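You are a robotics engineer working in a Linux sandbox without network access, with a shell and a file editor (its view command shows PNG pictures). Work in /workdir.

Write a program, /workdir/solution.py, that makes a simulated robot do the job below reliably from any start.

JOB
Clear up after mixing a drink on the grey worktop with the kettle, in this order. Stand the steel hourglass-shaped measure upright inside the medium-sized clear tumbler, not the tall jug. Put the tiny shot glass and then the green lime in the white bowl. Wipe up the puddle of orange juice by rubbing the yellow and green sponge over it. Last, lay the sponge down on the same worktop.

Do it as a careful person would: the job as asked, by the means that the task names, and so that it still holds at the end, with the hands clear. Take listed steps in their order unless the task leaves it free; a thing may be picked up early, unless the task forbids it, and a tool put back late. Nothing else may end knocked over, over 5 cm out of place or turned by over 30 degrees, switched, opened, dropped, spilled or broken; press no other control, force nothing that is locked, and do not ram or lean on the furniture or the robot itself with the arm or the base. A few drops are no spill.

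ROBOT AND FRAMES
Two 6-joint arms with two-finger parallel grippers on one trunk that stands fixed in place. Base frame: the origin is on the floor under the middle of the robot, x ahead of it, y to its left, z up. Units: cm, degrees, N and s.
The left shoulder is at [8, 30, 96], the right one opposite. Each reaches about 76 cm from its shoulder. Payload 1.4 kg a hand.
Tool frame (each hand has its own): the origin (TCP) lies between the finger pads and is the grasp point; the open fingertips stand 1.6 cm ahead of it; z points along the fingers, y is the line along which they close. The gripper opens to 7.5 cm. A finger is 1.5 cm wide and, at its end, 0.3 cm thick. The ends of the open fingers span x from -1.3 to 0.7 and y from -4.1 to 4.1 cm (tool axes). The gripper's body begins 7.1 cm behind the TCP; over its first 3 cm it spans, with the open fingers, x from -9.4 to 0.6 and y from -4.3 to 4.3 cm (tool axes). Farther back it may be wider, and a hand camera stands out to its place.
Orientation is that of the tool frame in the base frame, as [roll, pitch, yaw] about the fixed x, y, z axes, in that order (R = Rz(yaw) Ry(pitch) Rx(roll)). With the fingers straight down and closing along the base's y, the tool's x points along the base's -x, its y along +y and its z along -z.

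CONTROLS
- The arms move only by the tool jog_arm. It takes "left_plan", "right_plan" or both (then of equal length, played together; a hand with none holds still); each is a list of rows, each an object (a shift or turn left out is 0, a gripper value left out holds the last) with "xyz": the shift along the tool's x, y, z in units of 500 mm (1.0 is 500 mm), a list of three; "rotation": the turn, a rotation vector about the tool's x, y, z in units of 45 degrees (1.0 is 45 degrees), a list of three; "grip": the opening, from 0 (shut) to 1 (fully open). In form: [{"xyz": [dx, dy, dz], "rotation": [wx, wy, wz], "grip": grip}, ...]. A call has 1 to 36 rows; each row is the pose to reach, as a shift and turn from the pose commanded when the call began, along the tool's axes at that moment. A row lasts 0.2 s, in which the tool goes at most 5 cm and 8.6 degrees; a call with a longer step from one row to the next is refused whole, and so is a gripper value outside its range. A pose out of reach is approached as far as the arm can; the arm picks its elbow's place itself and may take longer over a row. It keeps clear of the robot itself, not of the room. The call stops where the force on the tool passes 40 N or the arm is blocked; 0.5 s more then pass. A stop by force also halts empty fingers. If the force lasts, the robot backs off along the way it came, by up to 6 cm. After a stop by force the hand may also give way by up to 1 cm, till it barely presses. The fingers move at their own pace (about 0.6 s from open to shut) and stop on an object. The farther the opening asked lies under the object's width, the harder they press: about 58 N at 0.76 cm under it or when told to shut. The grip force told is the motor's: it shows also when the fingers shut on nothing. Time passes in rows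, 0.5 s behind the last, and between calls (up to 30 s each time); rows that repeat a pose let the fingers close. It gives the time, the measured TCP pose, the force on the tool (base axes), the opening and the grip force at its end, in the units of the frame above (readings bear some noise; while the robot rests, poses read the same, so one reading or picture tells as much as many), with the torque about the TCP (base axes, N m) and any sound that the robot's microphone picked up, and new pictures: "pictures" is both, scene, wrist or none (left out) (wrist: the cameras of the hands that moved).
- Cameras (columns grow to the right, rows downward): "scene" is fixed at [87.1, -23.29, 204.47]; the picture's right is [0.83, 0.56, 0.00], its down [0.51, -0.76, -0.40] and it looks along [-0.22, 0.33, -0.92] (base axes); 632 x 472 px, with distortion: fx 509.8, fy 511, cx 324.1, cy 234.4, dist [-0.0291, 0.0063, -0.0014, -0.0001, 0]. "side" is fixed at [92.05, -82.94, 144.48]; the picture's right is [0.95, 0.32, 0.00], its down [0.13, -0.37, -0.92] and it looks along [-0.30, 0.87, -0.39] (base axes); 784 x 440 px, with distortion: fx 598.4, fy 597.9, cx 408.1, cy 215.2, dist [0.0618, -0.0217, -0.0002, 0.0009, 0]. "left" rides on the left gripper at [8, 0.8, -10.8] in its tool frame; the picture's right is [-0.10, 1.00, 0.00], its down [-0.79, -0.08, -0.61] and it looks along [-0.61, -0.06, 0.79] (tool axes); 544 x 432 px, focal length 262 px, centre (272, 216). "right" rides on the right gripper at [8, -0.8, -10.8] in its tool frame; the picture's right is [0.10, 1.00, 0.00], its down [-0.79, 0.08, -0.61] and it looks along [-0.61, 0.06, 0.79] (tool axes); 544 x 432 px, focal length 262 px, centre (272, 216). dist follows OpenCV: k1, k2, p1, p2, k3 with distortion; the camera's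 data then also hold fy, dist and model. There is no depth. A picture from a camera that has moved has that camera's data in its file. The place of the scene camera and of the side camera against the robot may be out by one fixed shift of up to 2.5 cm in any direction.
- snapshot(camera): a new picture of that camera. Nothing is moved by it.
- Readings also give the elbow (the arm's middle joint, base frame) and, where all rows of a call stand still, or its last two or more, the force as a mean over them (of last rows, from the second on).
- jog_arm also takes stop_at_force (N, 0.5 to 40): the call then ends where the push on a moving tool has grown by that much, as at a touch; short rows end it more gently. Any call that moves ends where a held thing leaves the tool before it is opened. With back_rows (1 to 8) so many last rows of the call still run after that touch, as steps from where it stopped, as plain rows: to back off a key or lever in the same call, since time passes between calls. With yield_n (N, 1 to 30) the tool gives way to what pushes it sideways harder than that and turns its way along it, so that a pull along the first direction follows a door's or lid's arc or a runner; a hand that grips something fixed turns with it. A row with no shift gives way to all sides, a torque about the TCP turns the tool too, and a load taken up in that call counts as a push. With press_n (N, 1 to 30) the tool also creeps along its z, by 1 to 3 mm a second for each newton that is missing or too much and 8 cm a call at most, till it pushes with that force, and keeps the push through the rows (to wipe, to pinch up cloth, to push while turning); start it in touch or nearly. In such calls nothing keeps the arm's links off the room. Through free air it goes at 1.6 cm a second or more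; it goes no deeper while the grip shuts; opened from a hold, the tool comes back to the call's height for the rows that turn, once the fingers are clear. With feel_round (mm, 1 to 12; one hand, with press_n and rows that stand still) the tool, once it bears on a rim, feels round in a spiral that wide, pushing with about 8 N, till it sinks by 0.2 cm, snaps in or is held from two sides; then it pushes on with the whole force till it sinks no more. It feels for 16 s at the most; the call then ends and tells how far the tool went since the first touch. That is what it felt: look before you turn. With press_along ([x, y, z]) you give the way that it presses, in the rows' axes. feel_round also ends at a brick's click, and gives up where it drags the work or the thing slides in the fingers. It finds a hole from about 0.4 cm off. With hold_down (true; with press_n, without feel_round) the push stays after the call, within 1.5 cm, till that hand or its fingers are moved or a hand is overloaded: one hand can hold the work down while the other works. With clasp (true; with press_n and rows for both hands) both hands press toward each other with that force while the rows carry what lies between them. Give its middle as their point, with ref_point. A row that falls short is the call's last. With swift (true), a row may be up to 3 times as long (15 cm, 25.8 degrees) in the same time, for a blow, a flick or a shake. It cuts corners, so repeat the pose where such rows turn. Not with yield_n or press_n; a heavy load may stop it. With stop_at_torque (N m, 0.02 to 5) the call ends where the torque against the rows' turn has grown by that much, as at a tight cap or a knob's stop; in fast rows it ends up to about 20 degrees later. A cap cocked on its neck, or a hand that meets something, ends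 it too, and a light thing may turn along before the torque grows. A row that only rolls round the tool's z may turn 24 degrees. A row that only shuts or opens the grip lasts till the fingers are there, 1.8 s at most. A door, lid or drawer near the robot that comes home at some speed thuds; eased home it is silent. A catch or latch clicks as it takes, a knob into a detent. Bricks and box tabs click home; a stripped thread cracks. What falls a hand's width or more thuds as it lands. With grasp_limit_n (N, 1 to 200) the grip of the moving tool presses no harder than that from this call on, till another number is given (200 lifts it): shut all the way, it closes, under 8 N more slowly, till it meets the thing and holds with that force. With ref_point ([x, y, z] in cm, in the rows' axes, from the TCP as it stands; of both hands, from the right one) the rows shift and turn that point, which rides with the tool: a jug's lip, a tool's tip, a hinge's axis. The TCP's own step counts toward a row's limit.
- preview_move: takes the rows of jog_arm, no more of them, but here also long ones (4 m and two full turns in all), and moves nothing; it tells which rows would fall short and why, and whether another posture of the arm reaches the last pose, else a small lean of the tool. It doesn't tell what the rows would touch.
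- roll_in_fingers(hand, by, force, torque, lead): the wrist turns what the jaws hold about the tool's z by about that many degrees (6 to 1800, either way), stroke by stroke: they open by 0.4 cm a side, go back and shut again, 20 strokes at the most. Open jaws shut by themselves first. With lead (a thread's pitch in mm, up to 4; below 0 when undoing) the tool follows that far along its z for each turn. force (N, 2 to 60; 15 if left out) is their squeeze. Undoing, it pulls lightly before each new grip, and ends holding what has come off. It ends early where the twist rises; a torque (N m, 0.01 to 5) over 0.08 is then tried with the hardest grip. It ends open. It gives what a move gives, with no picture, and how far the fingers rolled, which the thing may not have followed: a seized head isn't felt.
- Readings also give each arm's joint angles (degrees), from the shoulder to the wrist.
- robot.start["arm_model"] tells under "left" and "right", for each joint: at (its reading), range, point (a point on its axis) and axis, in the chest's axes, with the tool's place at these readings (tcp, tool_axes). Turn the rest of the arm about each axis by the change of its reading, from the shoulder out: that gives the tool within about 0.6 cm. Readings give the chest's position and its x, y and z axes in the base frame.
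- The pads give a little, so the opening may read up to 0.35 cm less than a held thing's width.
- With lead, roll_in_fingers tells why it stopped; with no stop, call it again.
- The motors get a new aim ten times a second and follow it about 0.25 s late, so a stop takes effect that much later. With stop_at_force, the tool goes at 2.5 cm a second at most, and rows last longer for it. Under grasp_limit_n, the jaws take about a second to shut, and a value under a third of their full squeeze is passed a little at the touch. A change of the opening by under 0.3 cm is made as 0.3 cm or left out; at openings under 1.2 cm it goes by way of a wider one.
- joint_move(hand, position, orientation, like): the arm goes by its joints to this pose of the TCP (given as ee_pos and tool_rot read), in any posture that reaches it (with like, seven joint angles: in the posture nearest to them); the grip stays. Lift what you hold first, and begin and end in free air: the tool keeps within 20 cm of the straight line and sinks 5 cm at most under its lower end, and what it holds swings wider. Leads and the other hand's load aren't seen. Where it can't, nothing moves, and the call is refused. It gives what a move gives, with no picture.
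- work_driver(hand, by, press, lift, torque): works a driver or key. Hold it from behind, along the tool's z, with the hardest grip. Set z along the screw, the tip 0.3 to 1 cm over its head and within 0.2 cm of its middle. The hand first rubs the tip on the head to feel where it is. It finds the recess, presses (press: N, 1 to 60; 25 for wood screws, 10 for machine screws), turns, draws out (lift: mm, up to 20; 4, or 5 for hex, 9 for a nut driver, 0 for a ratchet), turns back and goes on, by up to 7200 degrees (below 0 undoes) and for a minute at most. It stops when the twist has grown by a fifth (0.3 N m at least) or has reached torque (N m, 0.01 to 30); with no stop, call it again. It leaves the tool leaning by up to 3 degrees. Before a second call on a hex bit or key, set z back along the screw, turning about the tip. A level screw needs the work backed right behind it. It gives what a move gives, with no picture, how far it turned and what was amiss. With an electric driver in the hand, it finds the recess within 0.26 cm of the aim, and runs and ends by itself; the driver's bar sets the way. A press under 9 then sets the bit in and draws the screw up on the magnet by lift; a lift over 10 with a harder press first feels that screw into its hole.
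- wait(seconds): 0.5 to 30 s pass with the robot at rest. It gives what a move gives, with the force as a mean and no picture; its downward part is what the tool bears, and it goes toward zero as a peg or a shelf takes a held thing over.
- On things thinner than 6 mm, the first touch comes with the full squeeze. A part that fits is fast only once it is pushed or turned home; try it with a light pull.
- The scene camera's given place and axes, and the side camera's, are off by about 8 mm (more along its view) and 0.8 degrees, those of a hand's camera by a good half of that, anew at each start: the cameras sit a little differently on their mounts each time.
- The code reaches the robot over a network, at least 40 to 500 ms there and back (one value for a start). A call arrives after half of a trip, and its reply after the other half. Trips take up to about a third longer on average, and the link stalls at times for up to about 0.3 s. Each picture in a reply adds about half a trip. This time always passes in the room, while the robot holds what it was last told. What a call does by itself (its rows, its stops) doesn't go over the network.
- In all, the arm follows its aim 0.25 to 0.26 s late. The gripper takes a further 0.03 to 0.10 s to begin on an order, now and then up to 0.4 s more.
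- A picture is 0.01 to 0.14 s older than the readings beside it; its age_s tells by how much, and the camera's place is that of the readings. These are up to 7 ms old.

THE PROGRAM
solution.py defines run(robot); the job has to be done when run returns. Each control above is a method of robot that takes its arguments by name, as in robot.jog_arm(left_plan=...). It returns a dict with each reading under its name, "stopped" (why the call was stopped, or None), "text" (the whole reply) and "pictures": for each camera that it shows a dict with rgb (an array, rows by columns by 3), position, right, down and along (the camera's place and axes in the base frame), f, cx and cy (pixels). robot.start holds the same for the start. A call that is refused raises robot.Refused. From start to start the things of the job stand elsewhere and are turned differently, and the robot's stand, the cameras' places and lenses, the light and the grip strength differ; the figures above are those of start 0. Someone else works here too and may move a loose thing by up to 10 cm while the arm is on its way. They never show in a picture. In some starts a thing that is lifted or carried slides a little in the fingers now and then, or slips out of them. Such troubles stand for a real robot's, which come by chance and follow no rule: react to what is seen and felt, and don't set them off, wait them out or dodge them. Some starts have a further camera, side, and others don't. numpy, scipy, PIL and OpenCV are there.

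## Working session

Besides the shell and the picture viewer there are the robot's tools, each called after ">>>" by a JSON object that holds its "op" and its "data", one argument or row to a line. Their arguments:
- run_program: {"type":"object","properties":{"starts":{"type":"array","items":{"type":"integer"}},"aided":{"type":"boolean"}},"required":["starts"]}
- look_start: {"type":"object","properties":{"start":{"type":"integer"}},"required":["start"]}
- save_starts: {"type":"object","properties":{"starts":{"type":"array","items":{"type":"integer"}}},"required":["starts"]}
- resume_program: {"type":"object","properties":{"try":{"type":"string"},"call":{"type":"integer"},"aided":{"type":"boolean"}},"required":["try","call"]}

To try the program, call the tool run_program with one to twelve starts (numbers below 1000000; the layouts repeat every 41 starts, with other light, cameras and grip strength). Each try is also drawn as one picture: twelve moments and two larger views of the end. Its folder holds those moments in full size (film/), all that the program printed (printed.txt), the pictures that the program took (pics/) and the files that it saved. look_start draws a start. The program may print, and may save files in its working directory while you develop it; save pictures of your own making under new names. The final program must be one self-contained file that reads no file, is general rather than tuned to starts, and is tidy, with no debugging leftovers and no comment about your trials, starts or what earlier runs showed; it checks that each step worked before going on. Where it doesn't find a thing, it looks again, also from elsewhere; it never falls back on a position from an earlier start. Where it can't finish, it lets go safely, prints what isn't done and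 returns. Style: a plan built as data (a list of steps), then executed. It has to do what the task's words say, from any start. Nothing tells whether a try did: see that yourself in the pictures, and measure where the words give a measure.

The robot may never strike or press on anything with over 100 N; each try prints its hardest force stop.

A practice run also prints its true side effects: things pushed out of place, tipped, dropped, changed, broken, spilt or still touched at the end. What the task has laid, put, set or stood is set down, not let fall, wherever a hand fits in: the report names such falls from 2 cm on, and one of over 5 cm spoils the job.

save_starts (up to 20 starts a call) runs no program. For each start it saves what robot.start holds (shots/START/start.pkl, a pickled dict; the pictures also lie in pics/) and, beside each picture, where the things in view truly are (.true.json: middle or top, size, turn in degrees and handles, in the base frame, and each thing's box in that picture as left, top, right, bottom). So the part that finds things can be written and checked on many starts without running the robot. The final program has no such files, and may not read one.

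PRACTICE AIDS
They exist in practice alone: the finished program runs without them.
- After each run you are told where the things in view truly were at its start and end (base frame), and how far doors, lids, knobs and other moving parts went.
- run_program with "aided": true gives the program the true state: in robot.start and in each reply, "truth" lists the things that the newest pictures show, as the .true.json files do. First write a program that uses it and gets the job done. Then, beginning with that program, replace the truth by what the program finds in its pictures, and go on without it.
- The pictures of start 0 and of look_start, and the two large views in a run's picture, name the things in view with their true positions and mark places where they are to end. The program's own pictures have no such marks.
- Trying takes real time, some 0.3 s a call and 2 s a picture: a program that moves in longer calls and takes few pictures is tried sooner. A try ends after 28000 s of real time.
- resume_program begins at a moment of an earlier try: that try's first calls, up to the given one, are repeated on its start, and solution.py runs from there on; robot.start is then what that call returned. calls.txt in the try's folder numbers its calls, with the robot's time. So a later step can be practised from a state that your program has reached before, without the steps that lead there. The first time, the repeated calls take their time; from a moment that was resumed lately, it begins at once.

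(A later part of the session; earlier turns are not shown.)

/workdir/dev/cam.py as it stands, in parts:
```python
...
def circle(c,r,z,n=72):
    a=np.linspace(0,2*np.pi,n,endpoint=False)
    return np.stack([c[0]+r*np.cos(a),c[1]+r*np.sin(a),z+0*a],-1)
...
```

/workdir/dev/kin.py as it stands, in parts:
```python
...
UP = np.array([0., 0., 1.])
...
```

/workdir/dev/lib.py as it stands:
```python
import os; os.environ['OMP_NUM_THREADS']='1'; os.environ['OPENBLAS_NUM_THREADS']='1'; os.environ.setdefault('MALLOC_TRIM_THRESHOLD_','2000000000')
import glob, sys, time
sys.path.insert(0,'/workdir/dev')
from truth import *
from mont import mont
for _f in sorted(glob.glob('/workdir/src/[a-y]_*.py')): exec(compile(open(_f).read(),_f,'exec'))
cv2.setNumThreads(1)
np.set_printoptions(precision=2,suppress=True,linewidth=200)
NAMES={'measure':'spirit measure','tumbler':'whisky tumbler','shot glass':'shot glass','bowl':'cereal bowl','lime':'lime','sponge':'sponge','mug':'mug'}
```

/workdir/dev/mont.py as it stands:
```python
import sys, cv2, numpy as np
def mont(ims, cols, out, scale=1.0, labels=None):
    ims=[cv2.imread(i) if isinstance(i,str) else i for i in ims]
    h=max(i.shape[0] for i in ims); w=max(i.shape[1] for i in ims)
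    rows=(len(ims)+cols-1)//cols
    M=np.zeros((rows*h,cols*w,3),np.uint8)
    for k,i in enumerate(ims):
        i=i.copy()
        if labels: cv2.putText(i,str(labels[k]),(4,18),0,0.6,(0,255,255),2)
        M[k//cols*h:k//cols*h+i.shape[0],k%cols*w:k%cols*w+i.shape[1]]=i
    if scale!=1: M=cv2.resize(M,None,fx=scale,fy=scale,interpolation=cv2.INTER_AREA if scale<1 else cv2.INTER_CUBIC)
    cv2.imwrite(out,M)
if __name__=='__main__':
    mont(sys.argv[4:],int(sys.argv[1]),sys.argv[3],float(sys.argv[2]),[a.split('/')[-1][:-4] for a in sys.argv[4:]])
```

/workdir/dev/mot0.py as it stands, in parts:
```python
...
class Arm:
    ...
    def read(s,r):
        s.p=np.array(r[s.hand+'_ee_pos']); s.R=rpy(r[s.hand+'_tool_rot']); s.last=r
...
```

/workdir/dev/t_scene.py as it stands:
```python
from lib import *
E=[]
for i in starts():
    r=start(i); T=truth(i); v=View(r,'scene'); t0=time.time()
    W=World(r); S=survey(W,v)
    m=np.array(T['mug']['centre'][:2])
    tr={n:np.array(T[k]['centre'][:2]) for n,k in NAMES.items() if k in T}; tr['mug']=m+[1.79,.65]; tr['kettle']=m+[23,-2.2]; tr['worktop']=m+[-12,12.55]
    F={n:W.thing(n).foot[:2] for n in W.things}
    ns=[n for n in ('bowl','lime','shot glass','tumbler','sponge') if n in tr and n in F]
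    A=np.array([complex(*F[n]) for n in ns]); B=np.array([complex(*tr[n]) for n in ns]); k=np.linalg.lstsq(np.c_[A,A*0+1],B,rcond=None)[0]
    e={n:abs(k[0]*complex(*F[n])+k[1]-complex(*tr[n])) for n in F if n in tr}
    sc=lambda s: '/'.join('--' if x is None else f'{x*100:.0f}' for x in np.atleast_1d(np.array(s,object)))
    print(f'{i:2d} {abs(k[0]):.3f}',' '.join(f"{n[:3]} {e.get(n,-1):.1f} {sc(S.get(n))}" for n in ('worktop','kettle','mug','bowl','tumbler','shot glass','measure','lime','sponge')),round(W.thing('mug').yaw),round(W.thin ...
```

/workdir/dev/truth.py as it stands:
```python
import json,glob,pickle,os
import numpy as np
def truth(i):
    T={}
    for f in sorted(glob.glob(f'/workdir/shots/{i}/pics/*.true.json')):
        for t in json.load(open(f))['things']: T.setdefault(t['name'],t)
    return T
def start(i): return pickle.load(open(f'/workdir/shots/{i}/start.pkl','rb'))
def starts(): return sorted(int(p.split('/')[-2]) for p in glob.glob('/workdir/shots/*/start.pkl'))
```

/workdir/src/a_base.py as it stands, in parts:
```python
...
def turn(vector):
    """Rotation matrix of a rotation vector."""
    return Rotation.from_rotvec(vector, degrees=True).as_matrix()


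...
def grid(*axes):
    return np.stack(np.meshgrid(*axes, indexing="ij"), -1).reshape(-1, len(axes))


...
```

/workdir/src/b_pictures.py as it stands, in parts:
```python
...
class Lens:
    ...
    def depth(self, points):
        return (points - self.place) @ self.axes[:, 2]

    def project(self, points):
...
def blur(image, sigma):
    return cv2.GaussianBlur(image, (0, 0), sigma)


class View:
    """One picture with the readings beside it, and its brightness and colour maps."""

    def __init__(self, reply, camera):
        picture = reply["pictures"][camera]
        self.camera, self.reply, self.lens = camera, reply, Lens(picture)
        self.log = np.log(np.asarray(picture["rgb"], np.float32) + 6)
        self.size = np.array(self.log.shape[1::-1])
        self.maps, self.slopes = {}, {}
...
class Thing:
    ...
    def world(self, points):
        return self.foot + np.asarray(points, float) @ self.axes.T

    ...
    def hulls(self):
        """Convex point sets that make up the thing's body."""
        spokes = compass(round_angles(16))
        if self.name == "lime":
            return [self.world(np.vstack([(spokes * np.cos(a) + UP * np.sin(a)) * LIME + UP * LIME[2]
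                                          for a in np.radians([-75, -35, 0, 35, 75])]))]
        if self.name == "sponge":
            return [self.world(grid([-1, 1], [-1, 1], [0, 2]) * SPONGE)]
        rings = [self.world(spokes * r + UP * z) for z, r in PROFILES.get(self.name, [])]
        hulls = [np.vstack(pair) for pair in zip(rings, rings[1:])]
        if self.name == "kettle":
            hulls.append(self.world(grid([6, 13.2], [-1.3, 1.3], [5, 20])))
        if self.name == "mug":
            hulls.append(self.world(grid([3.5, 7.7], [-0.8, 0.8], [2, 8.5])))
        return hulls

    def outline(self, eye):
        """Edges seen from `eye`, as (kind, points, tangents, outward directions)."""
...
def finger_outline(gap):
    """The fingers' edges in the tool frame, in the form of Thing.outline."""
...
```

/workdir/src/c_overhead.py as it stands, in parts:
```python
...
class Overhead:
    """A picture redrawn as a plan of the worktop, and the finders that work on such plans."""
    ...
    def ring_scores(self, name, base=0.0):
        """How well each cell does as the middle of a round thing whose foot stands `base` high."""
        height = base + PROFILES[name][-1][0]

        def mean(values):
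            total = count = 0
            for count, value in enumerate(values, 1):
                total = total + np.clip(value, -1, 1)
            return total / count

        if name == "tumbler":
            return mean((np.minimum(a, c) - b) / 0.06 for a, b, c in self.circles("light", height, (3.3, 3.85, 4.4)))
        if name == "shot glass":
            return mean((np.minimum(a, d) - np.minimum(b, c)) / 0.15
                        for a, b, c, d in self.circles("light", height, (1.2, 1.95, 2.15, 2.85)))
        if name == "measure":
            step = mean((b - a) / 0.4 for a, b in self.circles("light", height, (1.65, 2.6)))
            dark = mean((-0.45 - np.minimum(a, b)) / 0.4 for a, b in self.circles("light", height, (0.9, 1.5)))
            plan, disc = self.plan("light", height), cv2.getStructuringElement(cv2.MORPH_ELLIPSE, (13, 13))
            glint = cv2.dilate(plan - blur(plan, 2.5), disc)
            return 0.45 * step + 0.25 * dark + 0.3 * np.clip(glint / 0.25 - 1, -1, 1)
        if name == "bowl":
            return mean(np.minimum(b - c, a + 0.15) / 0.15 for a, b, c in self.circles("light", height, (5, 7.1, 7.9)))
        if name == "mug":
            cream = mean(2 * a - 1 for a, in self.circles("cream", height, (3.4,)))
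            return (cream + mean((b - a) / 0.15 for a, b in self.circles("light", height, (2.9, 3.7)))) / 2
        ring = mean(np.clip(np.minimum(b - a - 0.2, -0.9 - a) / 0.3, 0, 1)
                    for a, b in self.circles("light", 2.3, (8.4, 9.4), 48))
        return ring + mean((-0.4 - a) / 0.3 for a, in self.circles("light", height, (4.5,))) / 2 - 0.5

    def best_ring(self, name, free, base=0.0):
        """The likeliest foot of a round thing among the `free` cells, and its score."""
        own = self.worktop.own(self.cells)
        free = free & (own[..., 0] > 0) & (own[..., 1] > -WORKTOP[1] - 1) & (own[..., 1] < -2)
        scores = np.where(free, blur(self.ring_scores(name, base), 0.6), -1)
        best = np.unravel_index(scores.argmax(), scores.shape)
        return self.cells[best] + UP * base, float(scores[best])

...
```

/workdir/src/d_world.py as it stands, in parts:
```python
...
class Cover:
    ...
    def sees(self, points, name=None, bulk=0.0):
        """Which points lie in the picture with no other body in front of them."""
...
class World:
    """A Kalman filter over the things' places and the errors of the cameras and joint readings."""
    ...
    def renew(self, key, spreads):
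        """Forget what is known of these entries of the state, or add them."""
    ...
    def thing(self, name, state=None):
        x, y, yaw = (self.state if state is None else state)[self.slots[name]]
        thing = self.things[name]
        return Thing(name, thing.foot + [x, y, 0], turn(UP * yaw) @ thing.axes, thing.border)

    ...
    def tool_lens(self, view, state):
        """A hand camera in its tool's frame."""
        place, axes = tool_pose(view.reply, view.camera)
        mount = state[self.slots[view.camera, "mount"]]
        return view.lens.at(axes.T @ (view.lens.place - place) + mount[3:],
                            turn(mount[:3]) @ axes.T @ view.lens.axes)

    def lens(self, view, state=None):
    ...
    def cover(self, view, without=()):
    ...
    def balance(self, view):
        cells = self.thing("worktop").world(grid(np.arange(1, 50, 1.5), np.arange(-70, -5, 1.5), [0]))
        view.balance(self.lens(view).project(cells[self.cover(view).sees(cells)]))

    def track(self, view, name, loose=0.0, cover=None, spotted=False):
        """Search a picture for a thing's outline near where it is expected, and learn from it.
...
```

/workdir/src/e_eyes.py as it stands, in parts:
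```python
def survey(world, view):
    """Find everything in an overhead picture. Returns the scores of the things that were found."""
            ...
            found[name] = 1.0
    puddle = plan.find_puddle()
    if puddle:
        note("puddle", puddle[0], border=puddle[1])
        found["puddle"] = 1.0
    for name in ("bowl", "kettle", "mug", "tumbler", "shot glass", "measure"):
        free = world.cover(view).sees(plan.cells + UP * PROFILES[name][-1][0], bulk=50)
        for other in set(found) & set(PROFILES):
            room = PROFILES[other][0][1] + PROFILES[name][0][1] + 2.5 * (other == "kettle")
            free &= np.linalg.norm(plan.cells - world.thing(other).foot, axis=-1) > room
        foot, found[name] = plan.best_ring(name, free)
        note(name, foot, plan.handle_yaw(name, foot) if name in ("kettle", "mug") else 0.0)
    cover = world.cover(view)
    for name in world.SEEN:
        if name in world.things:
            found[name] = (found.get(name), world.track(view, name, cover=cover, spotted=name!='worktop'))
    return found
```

View /workdir/v/m.png

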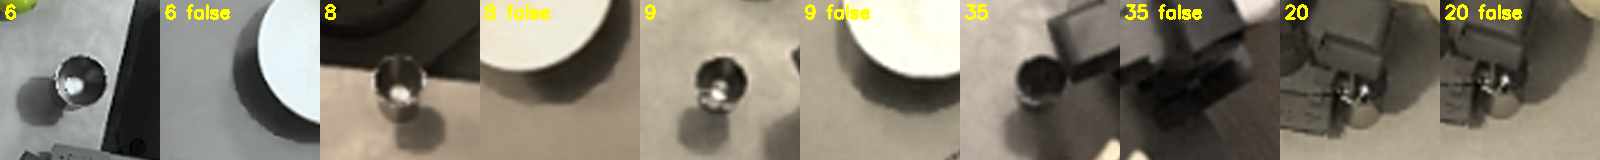

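```bash
cd /workdir/dev; export MALLOC_TRIM_THRESHOLD_=2000000000 MALLOC_MMAP_THRESHOLD_=2000000000; python3 - <<'E'
p='/workdir/src/e_eyes.py'; s=open(p).read()
s=s.replace('''room = PROFILES[other][0][1] + PROFILES[name][0][1] + 2.5 * (other == "kettle")''','''room = sum(max(r for _, r in PROFILES[n]) for n in (name, other))''')
open(p,'w').write(s)
E
python3 t_scene.py | awk '{printf "%s %s %s %s %s | ", $1,$22,$23,$30,$31; if(NR%4==0) print ""}'; echo; cat exp2.py; python3 - <<'E'
import pickle
L=pickle.load(open('/workdir/runs/004_start7/log.pkl','rb'))
for e in L: print(e.get('hand'),e['tag'],list(e['r']['pictures']) if e['r'].get('pictures') else None, None if e.get('cp') is None else e['cp'].round(1))
print(L[0]['r'].keys()); print(L[0]['r']['truth'][:3])
E
```

```text
0 0.2 88/83 -160 -85 | 1 0.4 86/70 -155 -90 | 2 0.1 84/62 -155 -95 | 3 0.0 90/84 -160 -95 | 
4 0.2 81/55 -160 -85 | 5 0.0 86/79 -155 -90 | 6 15.9 79/49 -165 -95 | 7 0.2 98/86 -145 -90 | 
8 38.2 77/64 -155 -90 | 9 25.7 79/69 -155 -90 | 10 0.1 93/87 -155 -85 | 11 0.2 97/77 -160 -85 | 
12 0.5 91/79 35 -85 | 13 0.3 96/79 -160 -85 | 14 0.2 93/80 -155 -85 | 15 0.2 99/86 -160 -95 | 
16 0.2 78/84 -150 -85 | 17 0.1 85/71 -160 -85 | 18 0.1 89/76 -165 -95 | 19 0.2 84/76 -160 -95 | 
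20 1.8 74/53 -155 -85 | 22 0.1 91/80 -145 -90 | 23 0.1 93/71 -155 -95 | 24 0.0 93/75 -155 -95 | 
25 0.1 93/78 -155 -85 | 26 0.1 90/79 -155 -90 | 27 0.1 97/87 -160 -90 | 28 0.1 98/86 -160 -95 | 
29 0.2 91/67 -155 -85 | 30 20.3 81/60 120 -85 | 31 0.1 97/86 -155 -90 | 32 0.2 82/59 -175 -85 | 
33 0.1 89/81 165 -95 | 34 0.1 94/80 -155 -85 | 35 11.6 86/68 -170 -90 | 36 0.2 89/69 -155 -85 | 
37 0.1 87/72 -155 -90 | 38 0.1 96/87 -150 -90 | 39 0.2 84/60 -160 -85 | 
def run(robot):
    np.set_printoptions(suppress=True,linewidth=200)
    T={t['name']:t for t in robot.start['truth']}
    LOG.append(dict(hand=None,tag='start',r=robot.start))
    L,R=Arm(robot,'left'),Arm(robot,'right')
    rng=np.random.default_rng(1)
    try:
        for a in (L,R):
            a.go([(a.p*[1,1,0]+[0,0,100],a.R),([28,a.kin.base[1],112],attitude(0,25))],tag='up',pictures='both')
        mid=np.mean([T[n]['centre'] for n in ('spirit measure','lime','cereal bowl','shot glass')],0)
        for a in (L,R):
            n=0
            while n<14:
                p=np.array([rng.uniform(28,52),mid[1]+rng.uniform(-16,12),rng.uniform(107,113)])
                d=mid-p
                if p[0]>mid[0]-4: continue
                Rr=attitude(np.degrees(np.arctan2(d[1],d[0]))+rng.uniform(-15,15),rng.uniform(5,45),rng.uniform(-20,20))
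                q,m=a.kin.ik(p,Rr)
                if not a.ok(p,Rr) or abs(q[5])>80 or abs(q[4]-90)>55: continue
                cam=p+Rr@[8,0,-10.8]; v=unit(Rr.T@(mid-cam)); ang=np.degrees(np.arctan2(-v[0],v[2]))
                if not 8<ang<30: continue
                a.go([(p,Rr)],tag='view',pictures='wrist'); n+=1
            a.go([([28,a.kin.base[1],112],attitude(0,25))],tag='home')
        if abs(T['lime']['centre'][0]-37)<0.7:
            R.go([([34,-14,108],attitude(80,40))],tag='see')
            for yaw,th,g in ((0,30,1),(-70,50,1),(-90,75,1),(0,70,0.6)):
                L.go([([42,6 if yaw else 10,110],attitude(yaw,th))],tag='show',grip=g,hold=3)
                LOG.append(dict(hand='right',tag='see',r=robot.snapshot(camera='right')))
                LOG.append(dict(hand='right',tag='see',r=robot.snapshot(camera='side')))
    finally:
        pickle.dump(LOG,open('log.pkl','wb'))
None start ['scene', 'right', 'left', 'side'] None
left up ['scene', 'left'] [ 28.  30. 112.]
right up ['scene', 'right'] [ 28. -30. 112.]
left view ['left'] [ 28.7  20.8 110.2]
left view ['left'] [ 40.2  14.  111.5]
left view ['left'] [ 28.6  18.5 112.5]
left view ['left'] [ 45.4  18.  109.6]
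left view ['left'] [ 38.1  18.3 109.7]
left view ['left'] [ 32.8  27.3 111.5]
left view ['left'] [ 37.2  13.8 107.1]
left view ['left'] [ 42.5  22.2 110.8]
left view ['left'] [ 37.3  21.8 110.6]
left view ['left'] [ 34.9  21.6 108.5]
left view ['left'] [ 30.7  12.7 107.6]
left view ['left'] [ 33.1  21.5 108.7]
left view ['left'] [ 32.2  13.3 109.3]
left view ['left'] [ 44.6  23.  109.1]
left home None [ 28.  30. 112.]
right view ['right'] [ 31.8   7.4 109.5]
right view ['right'] [ 36.9   3.  110.1]
right view ['right'] [ 36.8   6.7 107.7]
right view ['right'] [ 38.4   7.3 109.1]
right view ['right'] [ 35.4   9.4 108.1]
right view ['right'] [ 34.1   7.7 111.4]
right view ['right'] [ 34.6   1.1 110.7]
right view ['right'] [ 36.5  11.3 109.2]
right view ['right'] [ 38.2   5.4 108.8]
right view ['right'] [ 30.6   4.2 111.2]
right view ['right'] [ 32.9   2.3 107.8]
right view ['right'] [ 39.3   2.1 110.3]
right view ['right'] [ 31.9   2.5 109.1]
right view ['right'] [ 43.8   4.3 108. ]
right home None [ 28. -30. 112.]
right see None [ 34. -14. 108.]
left show None [ 42.  10. 110.]
right see ['right'] None
right see ['side'] None
left show None [ 42.   6. 110.]
right see ['right'] None
right see ['side'] None
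left show None [ 42.   6. 110.]
right see ['right'] None
right see ['side'] None
left show None [ 42.  10. 110.]
right see ['right'] None
right see ['side'] None
dict_keys(['stopped', 'text', 'time', 'left_ee_pos', 'left_tool_rot', 'left_force', 'left_moment', 'left_finger_gap', 'left_grasp_force', 'left_joint angles', 'left_elbow', 'right_ee_pos', 'right_tool_rot', 'right_force', 'right_moment', 'right_finger_gap', 'right_grasp_force', 'right_joint angles', 'right_elbow', 'chest position', 'chest axes', 'truth', 'pictures', 'arm_model'])
[{'name': 'spirit measure', 'centre': [45.7, 31.3, 95.4], 'size': [4.4, 4.2, 8.8], 'yaw': -25.0, 'tilt': 0, 'foot_top_z': [91.0, 99.8]}, {'name': 'tumbler', 'top': [51.7, 19.4, 92.5], 'size': [5.0, 5.0], 'yaw': 107.0}, {'name': 'shot glass', 'centre': [60.7, 17.6, 94.0], 'size': [4.8, 4.6, 6.0], 'yaw': -111.0, 'tilt': 0, 'foot_top_z': [91.0, 97.0]}]
```

```bash
cd /workdir/dev; export MALLOC_TRIM_THRESHOLD_=2000000000 MALLOC_MMAP_THRESHOLD_=2000000000; cat > t_meas2.py <<'E'
from lib import *
import pickle
out=[]
for i in starts():
    r=start(i); T=truth(i); v=View(r,'scene')
    W=World(r); S=survey(W,v)
    tr={n:np.array(T[k]['centre'][:2]) for n,k in NAMES.items() if k in T}
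    F={n:W.thing(n).foot[:2] for n in W.things}
    ns=[n for n in ('bowl','lime','shot glass','tumbler','sponge') if n in tr and n in F]
    A=np.array([complex(*F[n]) for n in ns]); B=np.array([complex(*tr[n]) for n in ns]); k=np.linalg.lstsq(np.c_[B,B*0+1],A,rcond=None)[0]
    z=k[0]*complex(*tr['measure'])+k[1]; foot=np.array([z.real,z.imag,TOP])
    plan=Overhead(v,W.lens(v),W.thing('worktop'))
    del W.things['measure']
    free=W.cover(v).sees(plan.cells+UP*8.8,bulk=50)
    for o in ('bowl','kettle','mug','tumbler','shot glass'):
        free&=np.linalg.norm(plan.cells-W.thing(o).foot,axis=-1)>2.1+max(r for _,r in PROFILES[o])
    own=plan.worktop.own(plan.cells); free&=(own[...,0]>0)&(own[...,1]>-WORKTOP[1]-1)&(own[...,1]<-2)
    out.append((i,plan.plan('light',8.8),free,np.linalg.norm(plan.cells-foot,axis=-1),plan.ring_scores('measure')))
pickle.dump(out,open('/tmp/meas.pkl','wb'))
E
python3 t_meas2.py; cat > t_meas3.py <<'E'
from lib import *
import pickle
D=pickle.load(open('/tmp/meas.pkl','rb'))
ims=[];L=[]
for i,P,free,d,S in D:
    if i in (12,20,24,35): continue
    S=blur(S,0.6)
    t=np.where(d<0.8,S,-1); f=np.where(free&(d>3),S,-1)
    for tag,m in (('T',t),('F',f)):
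        b=np.unravel_index(m.argmax(),m.shape)
        if t.max()-f.max()<0.12:
            c=cv2.getRectSubPix(P,(40,40),(float(b[1]),float(b[0])))
            ims.append(cv2.cvtColor(cv2.resize(np.clip(128*np.exp(c*0.8),0,255).astype(np.uint8),(160,160),interpolation=cv2.INTER_CUBIC),8)); L.append(f'{i}{tag} {m.max():.2f}')
mont(ims,10,'/workdir/v/m.png',1,L)
E
python3 t_meas3.py
```

```text
(no output)
```

View /workdir/v/m.png

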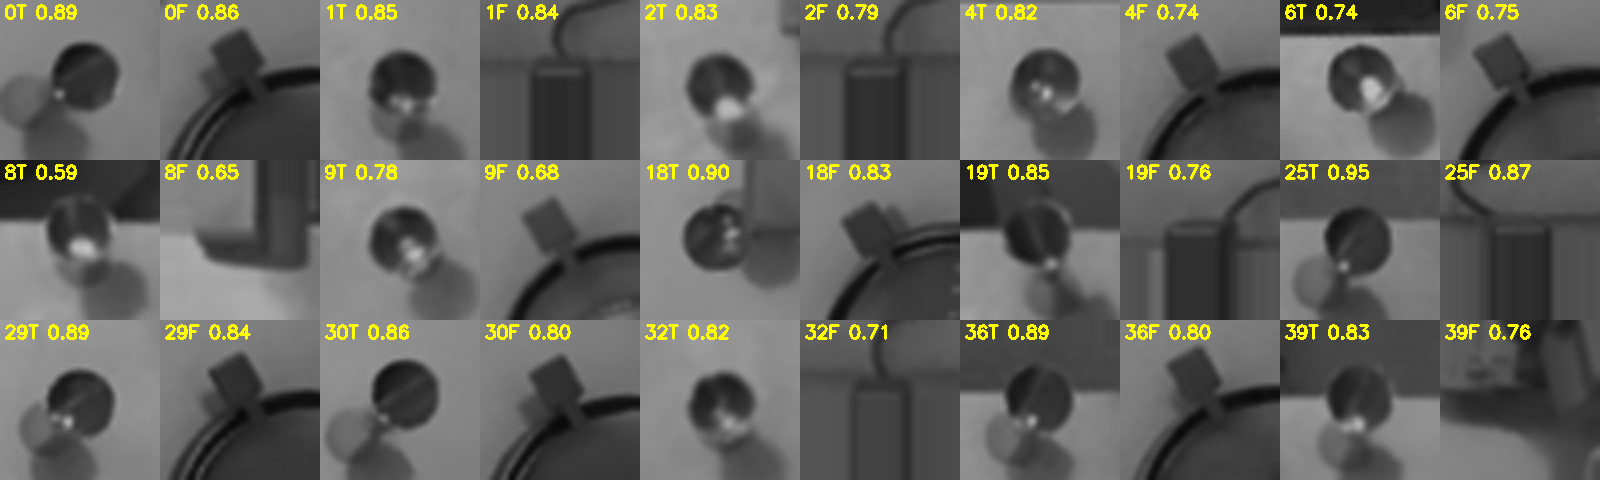

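```bash
cd /workdir/dev; export MALLOC_TRIM_THRESHOLD_=2000000000 MALLOC_MMAP_THRESHOLD_=2000000000; python3 - <<'E'
p='/workdir/src/c_overhead.py'; s=open(p).read()
s=s.replace('''            plan, disc = self.plan("light", height), cv2.getStructuringElement(cv2.MORPH_ELLIPSE, (13, 13))
            glint = cv2.dilate(plan - blur(plan, 2.5), disc)
            return 0.45 * step + 0.25 * dark + 0.3 * np.clip(glint / 0.25 - 1, -1, 1)
''','''            disc = cv2.getStructuringElement(cv2.MORPH_ELLIPSE, (13, 13))
            glint = cv2.dilate(cv2.morphologyEx(self.plan("light", height), cv2.MORPH_TOPHAT, disc), disc)
            return 0.45 * step + 0.25 * dark + 0.3 * np.clip(glint / 0.4 - 1, -1, 1)
''')
s=s.replace('''free = free & (own[..., 0] > 0) & (own''','''free = free & (own[..., 0] > 0) & (own[..., 0] < WORKTOP[0] - 8) & (own''')
open(p,'w').write(s)
p='/workdir/src/b_pictures.py'; s=open(p).read()
s=s.replace('''[-1.3, 1.3], [5, 20])))
''','''[-1.3, 1.3], [5, 20])))
            hulls.append(self.world(grid([8, 12.3], [-1.4, 1.4], [2.5, 4.8]) @ turn(UP * SWITCH).T))
''')
open(p,'w').write(s)
E
sed -i 's/free&=(own\[...,0\]>0)/free\&=(own[...,0]>0)\&(own[...,0]<51.6)/' t_meas2.py; python3 t_meas2.py; sed -i 's/<0.12/<0.22/' t_meas3.py; python3 t_meas3.py
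```

```text
(no output)
```

View /workdir/v/m.png

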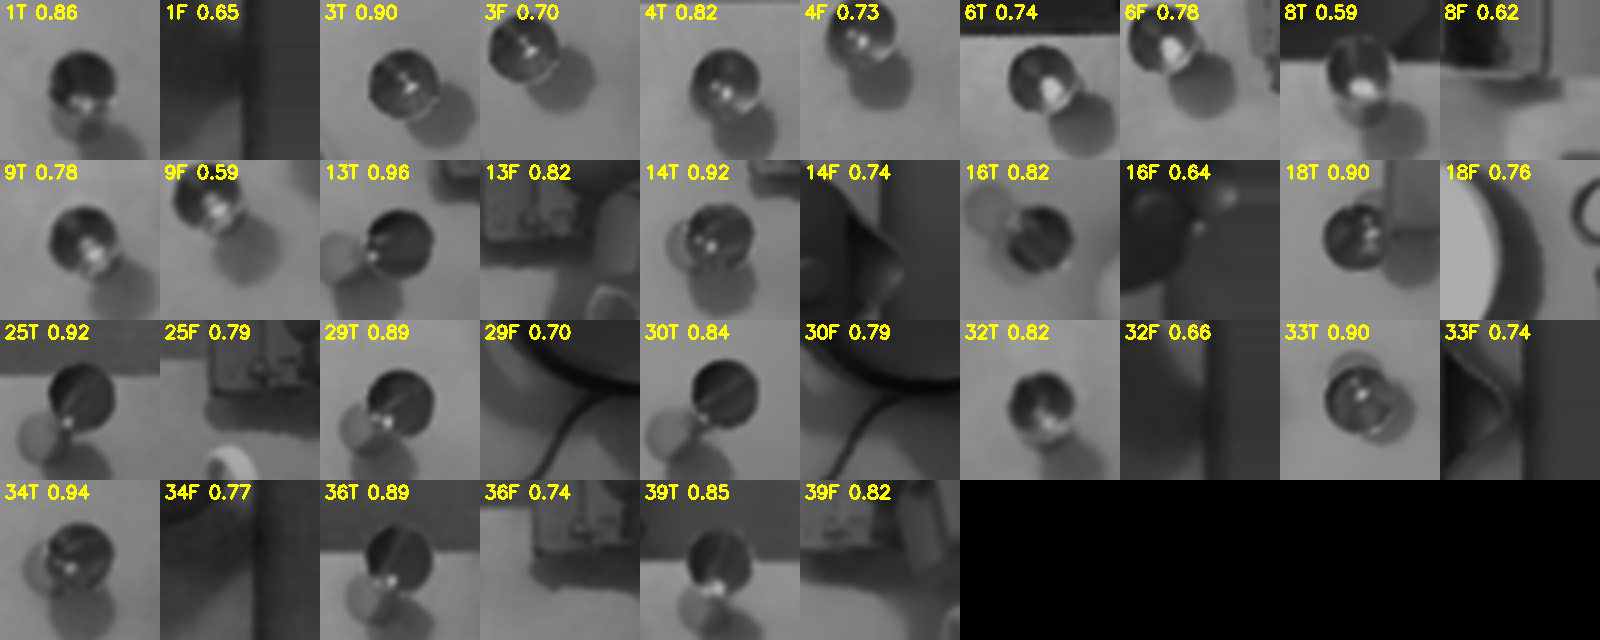

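```bash
cd /workdir/dev; export MALLOC_TRIM_THRESHOLD_=2000000000 MALLOC_MMAP_THRESHOLD_=2000000000; python3 - <<'E'
p='/workdir/src/c_overhead.py'; s=open(p).read()
a=s.index('            dark = mean('); b=s.index('        if name == "bowl":')
s=s[:a]+'''            plan = self.plan("light", height)
            dark = cv2.erode(blur(plan, 2), disc(5))
            glint = cv2.dilate(cv2.morphologyEx(self.plan("light", height - 3), cv2.MORPH_TOPHAT, disc(6)), disc(4))
            return 0.5 * step + 0.25 * np.clip(-dark / 0.4 - 1.5, -1, 1) + 0.25 * np.clip(glint / 0.4 - 1, -1, 1)
'''+s[b:]
open(p,'w').write(s)
p='/workdir/src/b_pictures.py'; s=open(p).read()
s=s.replace('''class View:''','''def disc(radius):
    return cv2.getStructuringElement(cv2.MORPH_ELLIPSE, (2 * radius + 1, 2 * radius + 1))


class View:''')
open(p,'w').write(s)
E
python3 t_meas2.py; python3 t_meas3.py
```

```text
(no output)
```

View /workdir/v/m.png

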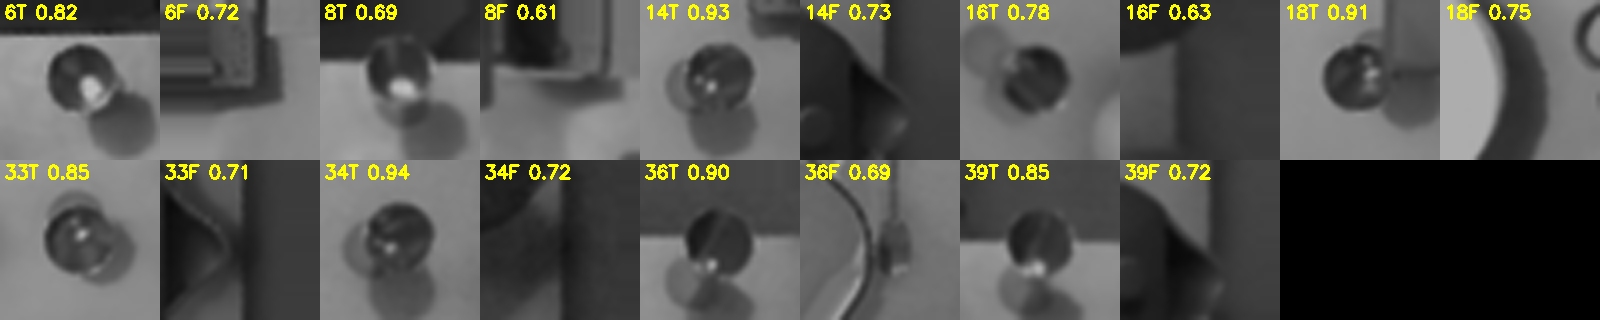

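```bash
cd /workdir/dev; export MALLOC_TRIM_THRESHOLD_=2000000000 MALLOC_MMAP_THRESHOLD_=2000000000; cat > t_wrist.py <<'E'
from lib import *
import pickle
def draw(W,v,names=None):
    im=np.ascontiguousarray(v.reply['pictures'][v.camera]['rgb'][...,::-1]).copy()
    lens=W.lens(v)
    for n in names or W.SEEN:
        if n=='fingers':
            if v.camera=='scene': continue
            pts=W.tool_lens(v,W.state).project(np.vstack([e[1] for e in finger_outline(v.reply[v.camera+'_finger_gap'])]))
        elif n in W.things:
            P=np.vstack([e[1] for e in W.thing(n).outline(lens.place)]); pts=lens.project(P[lens.depth(P)>2])
        else: continue
        for p in pts: cv2.circle(im,tuple(np.round(p*8).astype(int)),6,(0,0,255),-1,cv2.LINE_AA,3)
    return im
if __name__=='__main__':
    L=pickle.load(open(f'/workdir/runs/{sys.argv[1]}/log.pkl','rb'))
    T={t['name']:t for t in L[0]['r']['truth']}
    W=World(L[0]['r'])
    up=[e for e in L if e['tag']=='up']
    r=up[-1]['r'] if up and up[-1]['r'].get('pictures') else L[0]['r']
    survey(W,View(r,'scene'))
    ims=[]
    def errs(): return ' '.join(f"{n[:3]} {(W.thing(n).foot[:2]-T[k]['centre'][:2]).round(1)}" for n,k in NAMES.items() if k in T and n in('measure','bowl','lime'))
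    print(errs())
    for e in L:
        if e['tag']!='view': continue
        t0=time.time()
        h=e['hand']; v=View(e['r'],h); W.renew((h,'play'),W.SPREADS['play']); W.balance(v)
        S={}
        S['fingers']=W.track(v,'fingers')
        for n in W.SEEN:
            if n in W.things: S[n]=W.track(v,n)
        print(h[0],' '.join(f"{n[:3]} {'--' if s is None else '%2.0f'%(s*100)}" for n,s in S.items()),'J',W.state[W.slots[h,'joints']].round(1),'P',W.state[W.slots[h,'play']].round(1),f'{time.time()-t0:.1f}')
        ims.append(draw(W,v))
    print(errs(), W.state[W.slots['scene']], W.state[W.slots['left','mount']], W.state[W.slots['right','mount']])
    mont(ims[:4]+ims[14:18],4,'/workdir/v/m.png',0.9)
E
python3 t_wrist.py 004_start7
```

```text
mea [-1.5 -0.9] bow [-1.7 -0.6] lim [-1.6 -0.8]
l fin 87 pud 75 lim 72 spo 42 bow 80 wor 80 mea 50 tum 60 sho 75 J [ 0.1 -0.1  0.1  2.  -2.5  2.3] P [-0.1  0.1  0.  -0.  -0.   0. ] 0.7
l fin 73 pud 71 lim -- spo 56 bow 81 wor 78 mea 74 tum 76 sho 69 J [-0.4  0.4 -0.1  1.9 -3.   1.9] P [-0.1  0.2  0.   0.1 -0.  -0. ] 0.6
l fin 53 pud 74 lim 70 spo 52 bow 80 wor 77 mea 39 tum 59 sho 68 J [-0.5  0.4  0.   1.8 -3.1  1.8] P [-0.1  0.   0.   0.  -0.  -0. ] 0.7
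l fin 88 pud 72 lim -- spo 53 bow 81 wor 78 mea -- tum 79 sho 71 J [-0.3  0.3 -0.   2.  -3.   1.9] P [ 0.1  0.2 -0.2  0.  -0.   0. ] 0.5
l fin 86 pud 73 lim -- spo 51 bow 82 wor 80 mea 66 tum 72 sho 62 J [-0.3  0.3  0.1  1.8 -3.   1.9] P [-0.  -0.1  0.  -0.  -0.  -0.1] 0.6
l fin 87 pud 76 lim 70 spo 56 bow 84 wor -- mea 79 tum 59 sho 64 J [-0.5  0.1  0.2  1.8 -3.1  1.6] P [ 0.1 -0.2  0.1 -0.  -0.1 -0. ] 0.6
l fin 31 pud 71 lim 69 spo -- bow 83 wor 79 mea 35 tum 65 sho 65 J [-0.5  0.1  0.3  1.9 -3.1  1.6] P [ 0.1  0.1  0.  -0.1  0.  -0. ] 0.6
l fin 87 pud 74 lim -- spo 52 bow 83 wor 77 mea 79 tum 70 sho 69 J [-0.5  0.1  0.3  1.8 -3.1  1.5] P [ 0.2 -0.1  0.1 -0.  -0.  -0. ] 0.7
l fin 85 pud 73 lim 72 spo 51 bow 81 wor 80 mea 81 tum 74 sho 53 J [-0.5  0.1  0.3  1.8 -3.1  1.5] P [-0.  -0.   0.1  0.   0.  -0. ] 0.7
l fin 85 pud 75 lim 70 spo 46 bow 81 wor 81 mea 51 tum 65 sho 67 J [-0.5  0.1  0.3  1.8 -3.1  1.5] P [ 0.1  0.  -0.  -0.  -0.1  0. ] 0.6
l fin 83 pud 73 lim 71 spo -- bow 80 wor 75 mea -- tum 51 sho 63 J [-0.5  0.1  0.3  1.8 -3.2  1.5] P [-0.1  0.   0.1  0.1 -0.   0. ] 0.5
l fin 66 pud 74 lim 71 spo 58 bow 81 wor 80 mea 72 tum 69 sho 65 J [-0.5  0.1  0.3  1.8 -3.2  1.5] P [-0.1 -0.1 -0.1  0.   0.   0. ] 0.6
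l fin 81 pud 73 lim 71 spo 71 bow 80 wor 79 mea -- tum 67 sho 66 J [-0.5  0.   0.3  1.9 -3.2  1.5] P [-0.1 -0.   0.1  0.1  0.   0. ] 0.6
l fin 87 pud 74 lim 67 spo 54 bow 86 wor 78 mea -- tum 78 sho 75 J [-0.5  0.   0.3  1.9 -3.1  1.5] P [ 0.2  0.1 -0.1 -0.1 -0.1 -0. ] 0.6
r fin 58 pud 75 lim 70 spo 62 bow 79 wor 78 mea 53 tum 55 sho 50 J [-0.4 -0.1  0.6  1.9 -0.5 -0.7] P [ 0.2 -0.1  0.1 -0.  -0.1 -0.1] 1.0
r fin 83 pud 74 lim 69 spo -- bow 81 wor 72 mea 59 tum 75 sho 74 J [-0.4 -0.1  0.9  1.6 -0.5 -0.8] P [ 0.  -0.1  0.1 -0.   0.  -0.1] 0.6
r fin 86 pud 74 lim 71 spo -- bow 81 wor 74 mea -- tum 71 sho 73 J [-0.5 -0.2  1.   1.5 -0.7 -1. ] P [ 0.1  0.1  0.1  0.  -0.1 -0. ] 0.5
r fin 47 pud -- lim 69 spo -- bow -- wor -- mea 60 tum 80 sho 76 J [-0.4 -0.2  1.   1.6 -0.7 -0.9] P [-0.1  0.1  0.4 -0.1  0.1 -0. ] 0.5
r fin 83 pud 73 lim 72 spo -- bow 82 wor 73 mea 74 tum 76 sho 54 J [-0.5 -0.1  1.   1.5 -0.8 -1. ] P [ 0.2 -0.   0.   0.  -0.1 -0.1] 0.6
r fin 83 pud 74 lim 73 spo -- bow 80 wor 71 mea 56 tum 71 sho 64 J [-0.5 -0.2  1.   1.5 -0.8 -1. ] P [ 0.1  0.1 -0.   0.  -0.1 -0.1] 0.7
r fin 84 pud 74 lim 70 spo -- bow 79 wor 72 mea 54 tum 73 sho 71 J [-0.5 -0.2  1.   1.5 -0.9 -1.1] P [ 0.1 -0.1  0.2  0.   0.  -0. ] 0.6
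r fin 67 pud 72 lim 72 spo -- bow 81 wor 76 mea 53 tum 64 sho 57 J [-0.5 -0.2  1.   1.5 -0.9 -1.1] P [ 0.1 -0.  -0.1 -0.  -0.1  0. ] 0.5
r fin 73 pud 73 lim 70 spo -- bow 81 wor 75 mea 57 tum 71 sho 75 J [-0.5 -0.2  1.1  1.4 -0.9 -1.1] P [-0.  -0.   0.1 -0.1  0.  -0. ] 0.6
r fin 85 pud 75 lim 72 spo 69 bow 80 wor 73 mea 40 tum 70 sho 63 J [-0.5 -0.2  1.1  1.4 -0.8 -1. ] P [ 0.  -0.1 -0.3  0.1  0.  -0.1] 0.7
r fin 74 pud 74 lim 70 spo -- bow 80 wor 68 mea 40 tum 74 sho 71 J [-0.5 -0.2  1.2  1.3 -0.8 -1.1] P [ 0.1 -0.   0.3  0.1  0.  -0.1] 0.6
r fin 85 pud 73 lim 69 spo -- bow 81 wor 71 mea 81 tum 75 sho 77 J [-0.5 -0.3  1.3  1.4 -0.8 -1. ] P [-0.  -0.   0.1 -0.1  0.2  0. ] 0.4
r fin 80 pud 75 lim 70 spo 38 bow 77 wor 79 mea 54 tum 75 sho 61 J [-0.4 -0.3  1.3  1.4 -0.8 -1. ] P [ 0.  -0.1 -0.1  0.1 -0.1  0.1] 0.6
r fin 33 pud -- lim 69 spo -- bow -- wor -- mea 55 tum 62 sho 82 J [-0.4 -0.3  1.3  1.4 -0.7 -0.9] P [-0.1 -0.2  0.  -0.1  0.1 -0.2] 0.4
mea [-1.  -0.4] bow [-1.1 -0.3] lim [-1.  -0.4] [ 0.6   0.03 -0.15  0.81 -0.12 -2.23] [ 0.02  0.28 -0.59 -0.04 -0.1  -0.24] [ 0.01  0.21  0.1  -0.06 -0.13 -0.39]
```

View /workdir/v/m.png

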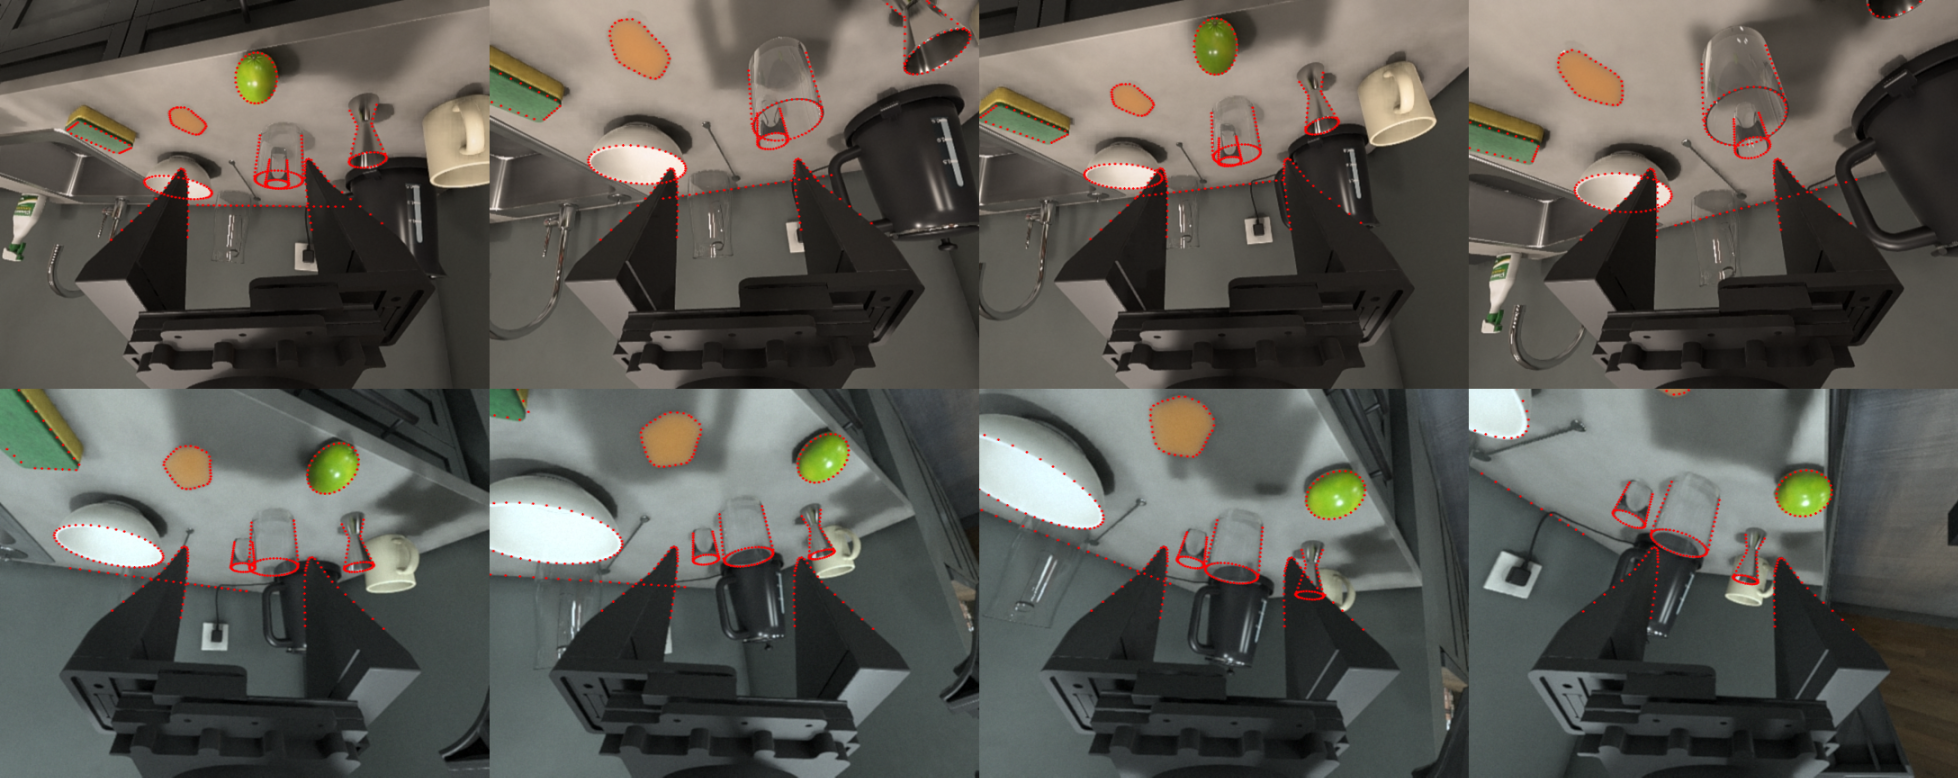

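```bash
cd /workdir/dev; export MALLOC_TRIM_THRESHOLD_=2000000000 MALLOC_MMAP_THRESHOLD_=2000000000; for r in 004_start25 004_start3; do python3 t_wrist.py $r | awk 'NR<=4 || (NR>=15&&NR<=18) || NR>=28'; done
```

```text
mea [-0.7 -1.9] bow [-0.9 -1.6] lim [-0.8 -1.7]
l fin 82 pud 74 lim 72 spo 42 bow 63 wor 81 mea 65 tum 72 sho 69 J [ 0.7  0.4  0.2 -1.5 -0.5 -0.1] P [ 0.  -0.1  0.  -0.  -0.  -0. ] 0.6
l fin 87 pud 71 lim 70 spo 64 bow 69 wor 79 mea -- tum 88 sho 78 J [ 0.7  0.2  0.1 -1.  -0.7  0.2] P [-0.1  0.2  0.  -0.1  0.   0. ] 0.4
l fin 58 pud 74 lim 72 spo 39 bow 69 wor 78 mea 68 tum 79 sho 69 J [ 0.6  0.2  0.2 -1.2 -0.7  0.1] P [ 0.   0.   0.2 -0.   0.  -0.1] 0.4
l fin 60 pud 71 lim 71 spo -- bow 66 wor 80 mea 78 tum 81 sho 72 J [ 0.4  0.1  0.1 -1.3 -1.  -0.4] P [ 0.1 -0.2  0.2 -0.   0.  -0.1] 0.7
r fin 68 pud -- lim 70 spo -- bow 70 wor 69 mea 61 tum 75 sho 76 J [-0.   0.5 -0.1  0.5  2.4 -1.2] P [-0.2  0.1 -0.1  0.   0.1  0. ] 0.6
r fin 55 pud 68 lim 69 spo -- bow 73 wor 71 mea 70 tum 78 sho 76 J [-0.   0.5 -0.1  0.6  2.5 -1.3] P [-0.2  0.   0.1 -0.   0.  -0. ] 0.7
r fin 72 pud 69 lim 71 spo 72 bow 63 wor 82 mea 52 tum 81 sho 77 J [ 0.1  0.4  0.1  0.7  2.8 -0.8] P [ 0.  -0.1 -0.3 -0.   0.2 -0.1] 0.8
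r fin 85 pud 69 lim 72 spo -- bow 63 wor 67 mea 54 tum 79 sho 77 J [ 0.3  0.   0.5  0.8  2.9 -0.5] P [ 0.1 -0.   0.2 -0.   0.1 -0. ] 0.4
r fin 85 pud 71 lim 72 spo -- bow 70 wor 76 mea 55 tum 70 sho 73 J [ 0.2  0.   0.4  0.8  2.9 -0.5] P [-0.   0.1 -0.2  0.1 -0.1  0.1] 0.5
mea [ 0.2 -1. ] bow [-0.7 -0.9] lim [-0.  -0.9] [ 0.21 -0.26 -1.01 -0.5   0.3  -2.12] [-0.21  0.27 -0.16 -0.24 -0.25  0.76] [-0.01  0.07 -0.39  0.36  0.44 -0.06]
mea [-1.8  0.9] bow [-1.4  1.1] lim [-1.6  0.8]
l fin 84 pud 73 lim 72 spo 51 bow 77 wor 76 mea 49 tum 67 sho 63 J [ 0.6 -1.3 -0.3 -2.  -0.5 -1. ] P [-0.1 -0.2 -0.  -0.1  0.  -0. ] 1.1
l fin 86 pud 72 lim 72 spo 57 bow 77 wor 74 mea 52 tum 70 sho 65 J [ 0.3 -0.5 -0.1 -3.1 -0.7 -1.2] P [-0.1  0.1 -0.   0.  -0.  -0.2] 0.8
l fin 79 pud 72 lim 72 spo 53 bow 79 wor 79 mea 36 tum 61 sho 60 J [ 0.3 -0.5  0.1 -3.4 -0.9 -1.3] P [-0.  -0.  -0.  -0.1  0.  -0.1] 0.8
l fin 87 pud 72 lim 66 spo 40 bow 80 wor 68 mea -- tum 77 sho 69 J [-0.5 -0.3  0.  -3.8 -1.6 -2.2] P [-0.1  0.2 -0.3  0.  -0.  -0. ] 0.4
r fin 67 pud 72 lim 74 spo -- bow 81 wor 77 mea 60 tum 84 sho 70 J [-0.9  0.5 -0.2 -2.2 -1.  -0.3] P [0.  0.1 0.  0.1 0.  0. ] 0.7
r fin 72 pud 72 lim 75 spo -- bow 81 wor 77 mea 72 tum 88 sho 80 J [-0.9  0.4 -0.1 -2.1 -1.1 -0.3] P [0.1 0.  0.1 0.  0.1 0. ] 0.6
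r fin 84 pud 71 lim 72 spo -- bow 84 wor 76 mea 72 tum 87 sho 79 J [-0.9  0.4 -0.1 -2.1 -1.1 -0.3] P [ 0.1  0.1  0.2 -0.   0.1 -0. ] 0.6
r fin 71 pud 72 lim 71 spo -- bow 83 wor 82 mea 60 tum 88 sho 75 J [-0.8  0.4 -0.  -2.  -1.2 -0.4] P [ 0.1  0.1  0.1  0.  -0.1  0. ] 1.0
r fin 60 pud 70 lim 73 spo -- bow 83 wor 76 mea 69 tum 87 sho 78 J [-0.8  0.4 -0.  -2.  -1.2 -0.4] P [ 0.  -0.   0.2 -0.   0.1 -0. ] 0.5
mea [ 1.3 -0.4] bow [ 1.1 -0.2] lim [ 1.4 -0.2] [ 0.07  0.01 -0.65  2.94 -1.37 -2.46] [ 0.17  0.21  0.23  0.23 -0.33  0.84] [ 0.33 -0.45  0.41 -0.14  0.29 -0.53]
```

```bash
cd /workdir/dev; export MALLOC_TRIM_THRESHOLD_=2000000000 MALLOC_MMAP_THRESHOLD_=2000000000; python3 t_wrist.py 004_start25 >/dev/null; tail -n 20 /workdir/runs/004_start25/printed.txt | cut -c1-200 | tail -3; ls /workdir/runs/004_start25
```

```text
right view cmd [ 34.06  -3.98 111.45] err [-0.04  0.14 -0.19] rot [-0.4  0.2 -0.1] F [3.4, 5.4, 4.4] gap 7.5 None 63.4
right view cmd [ 33.22  -2.75 107.75] err [-0.12 -0.01  0.08] rot [ 0.1 -0.1  0.3] F [-0.8, -2.7, -3.8] gap 7.5 None 65.0
right home cmd [ 28. -30. 112.] err [ 0.3   0.07 -0.37] rot [-0.1  0.7 -0.2] F [0.5, 0.3, -2.5] gap 7.5 None 67.8
calls.txt
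film
film.png
fit.pkl
log.pkl
pics
printed.txt
solution.py
```

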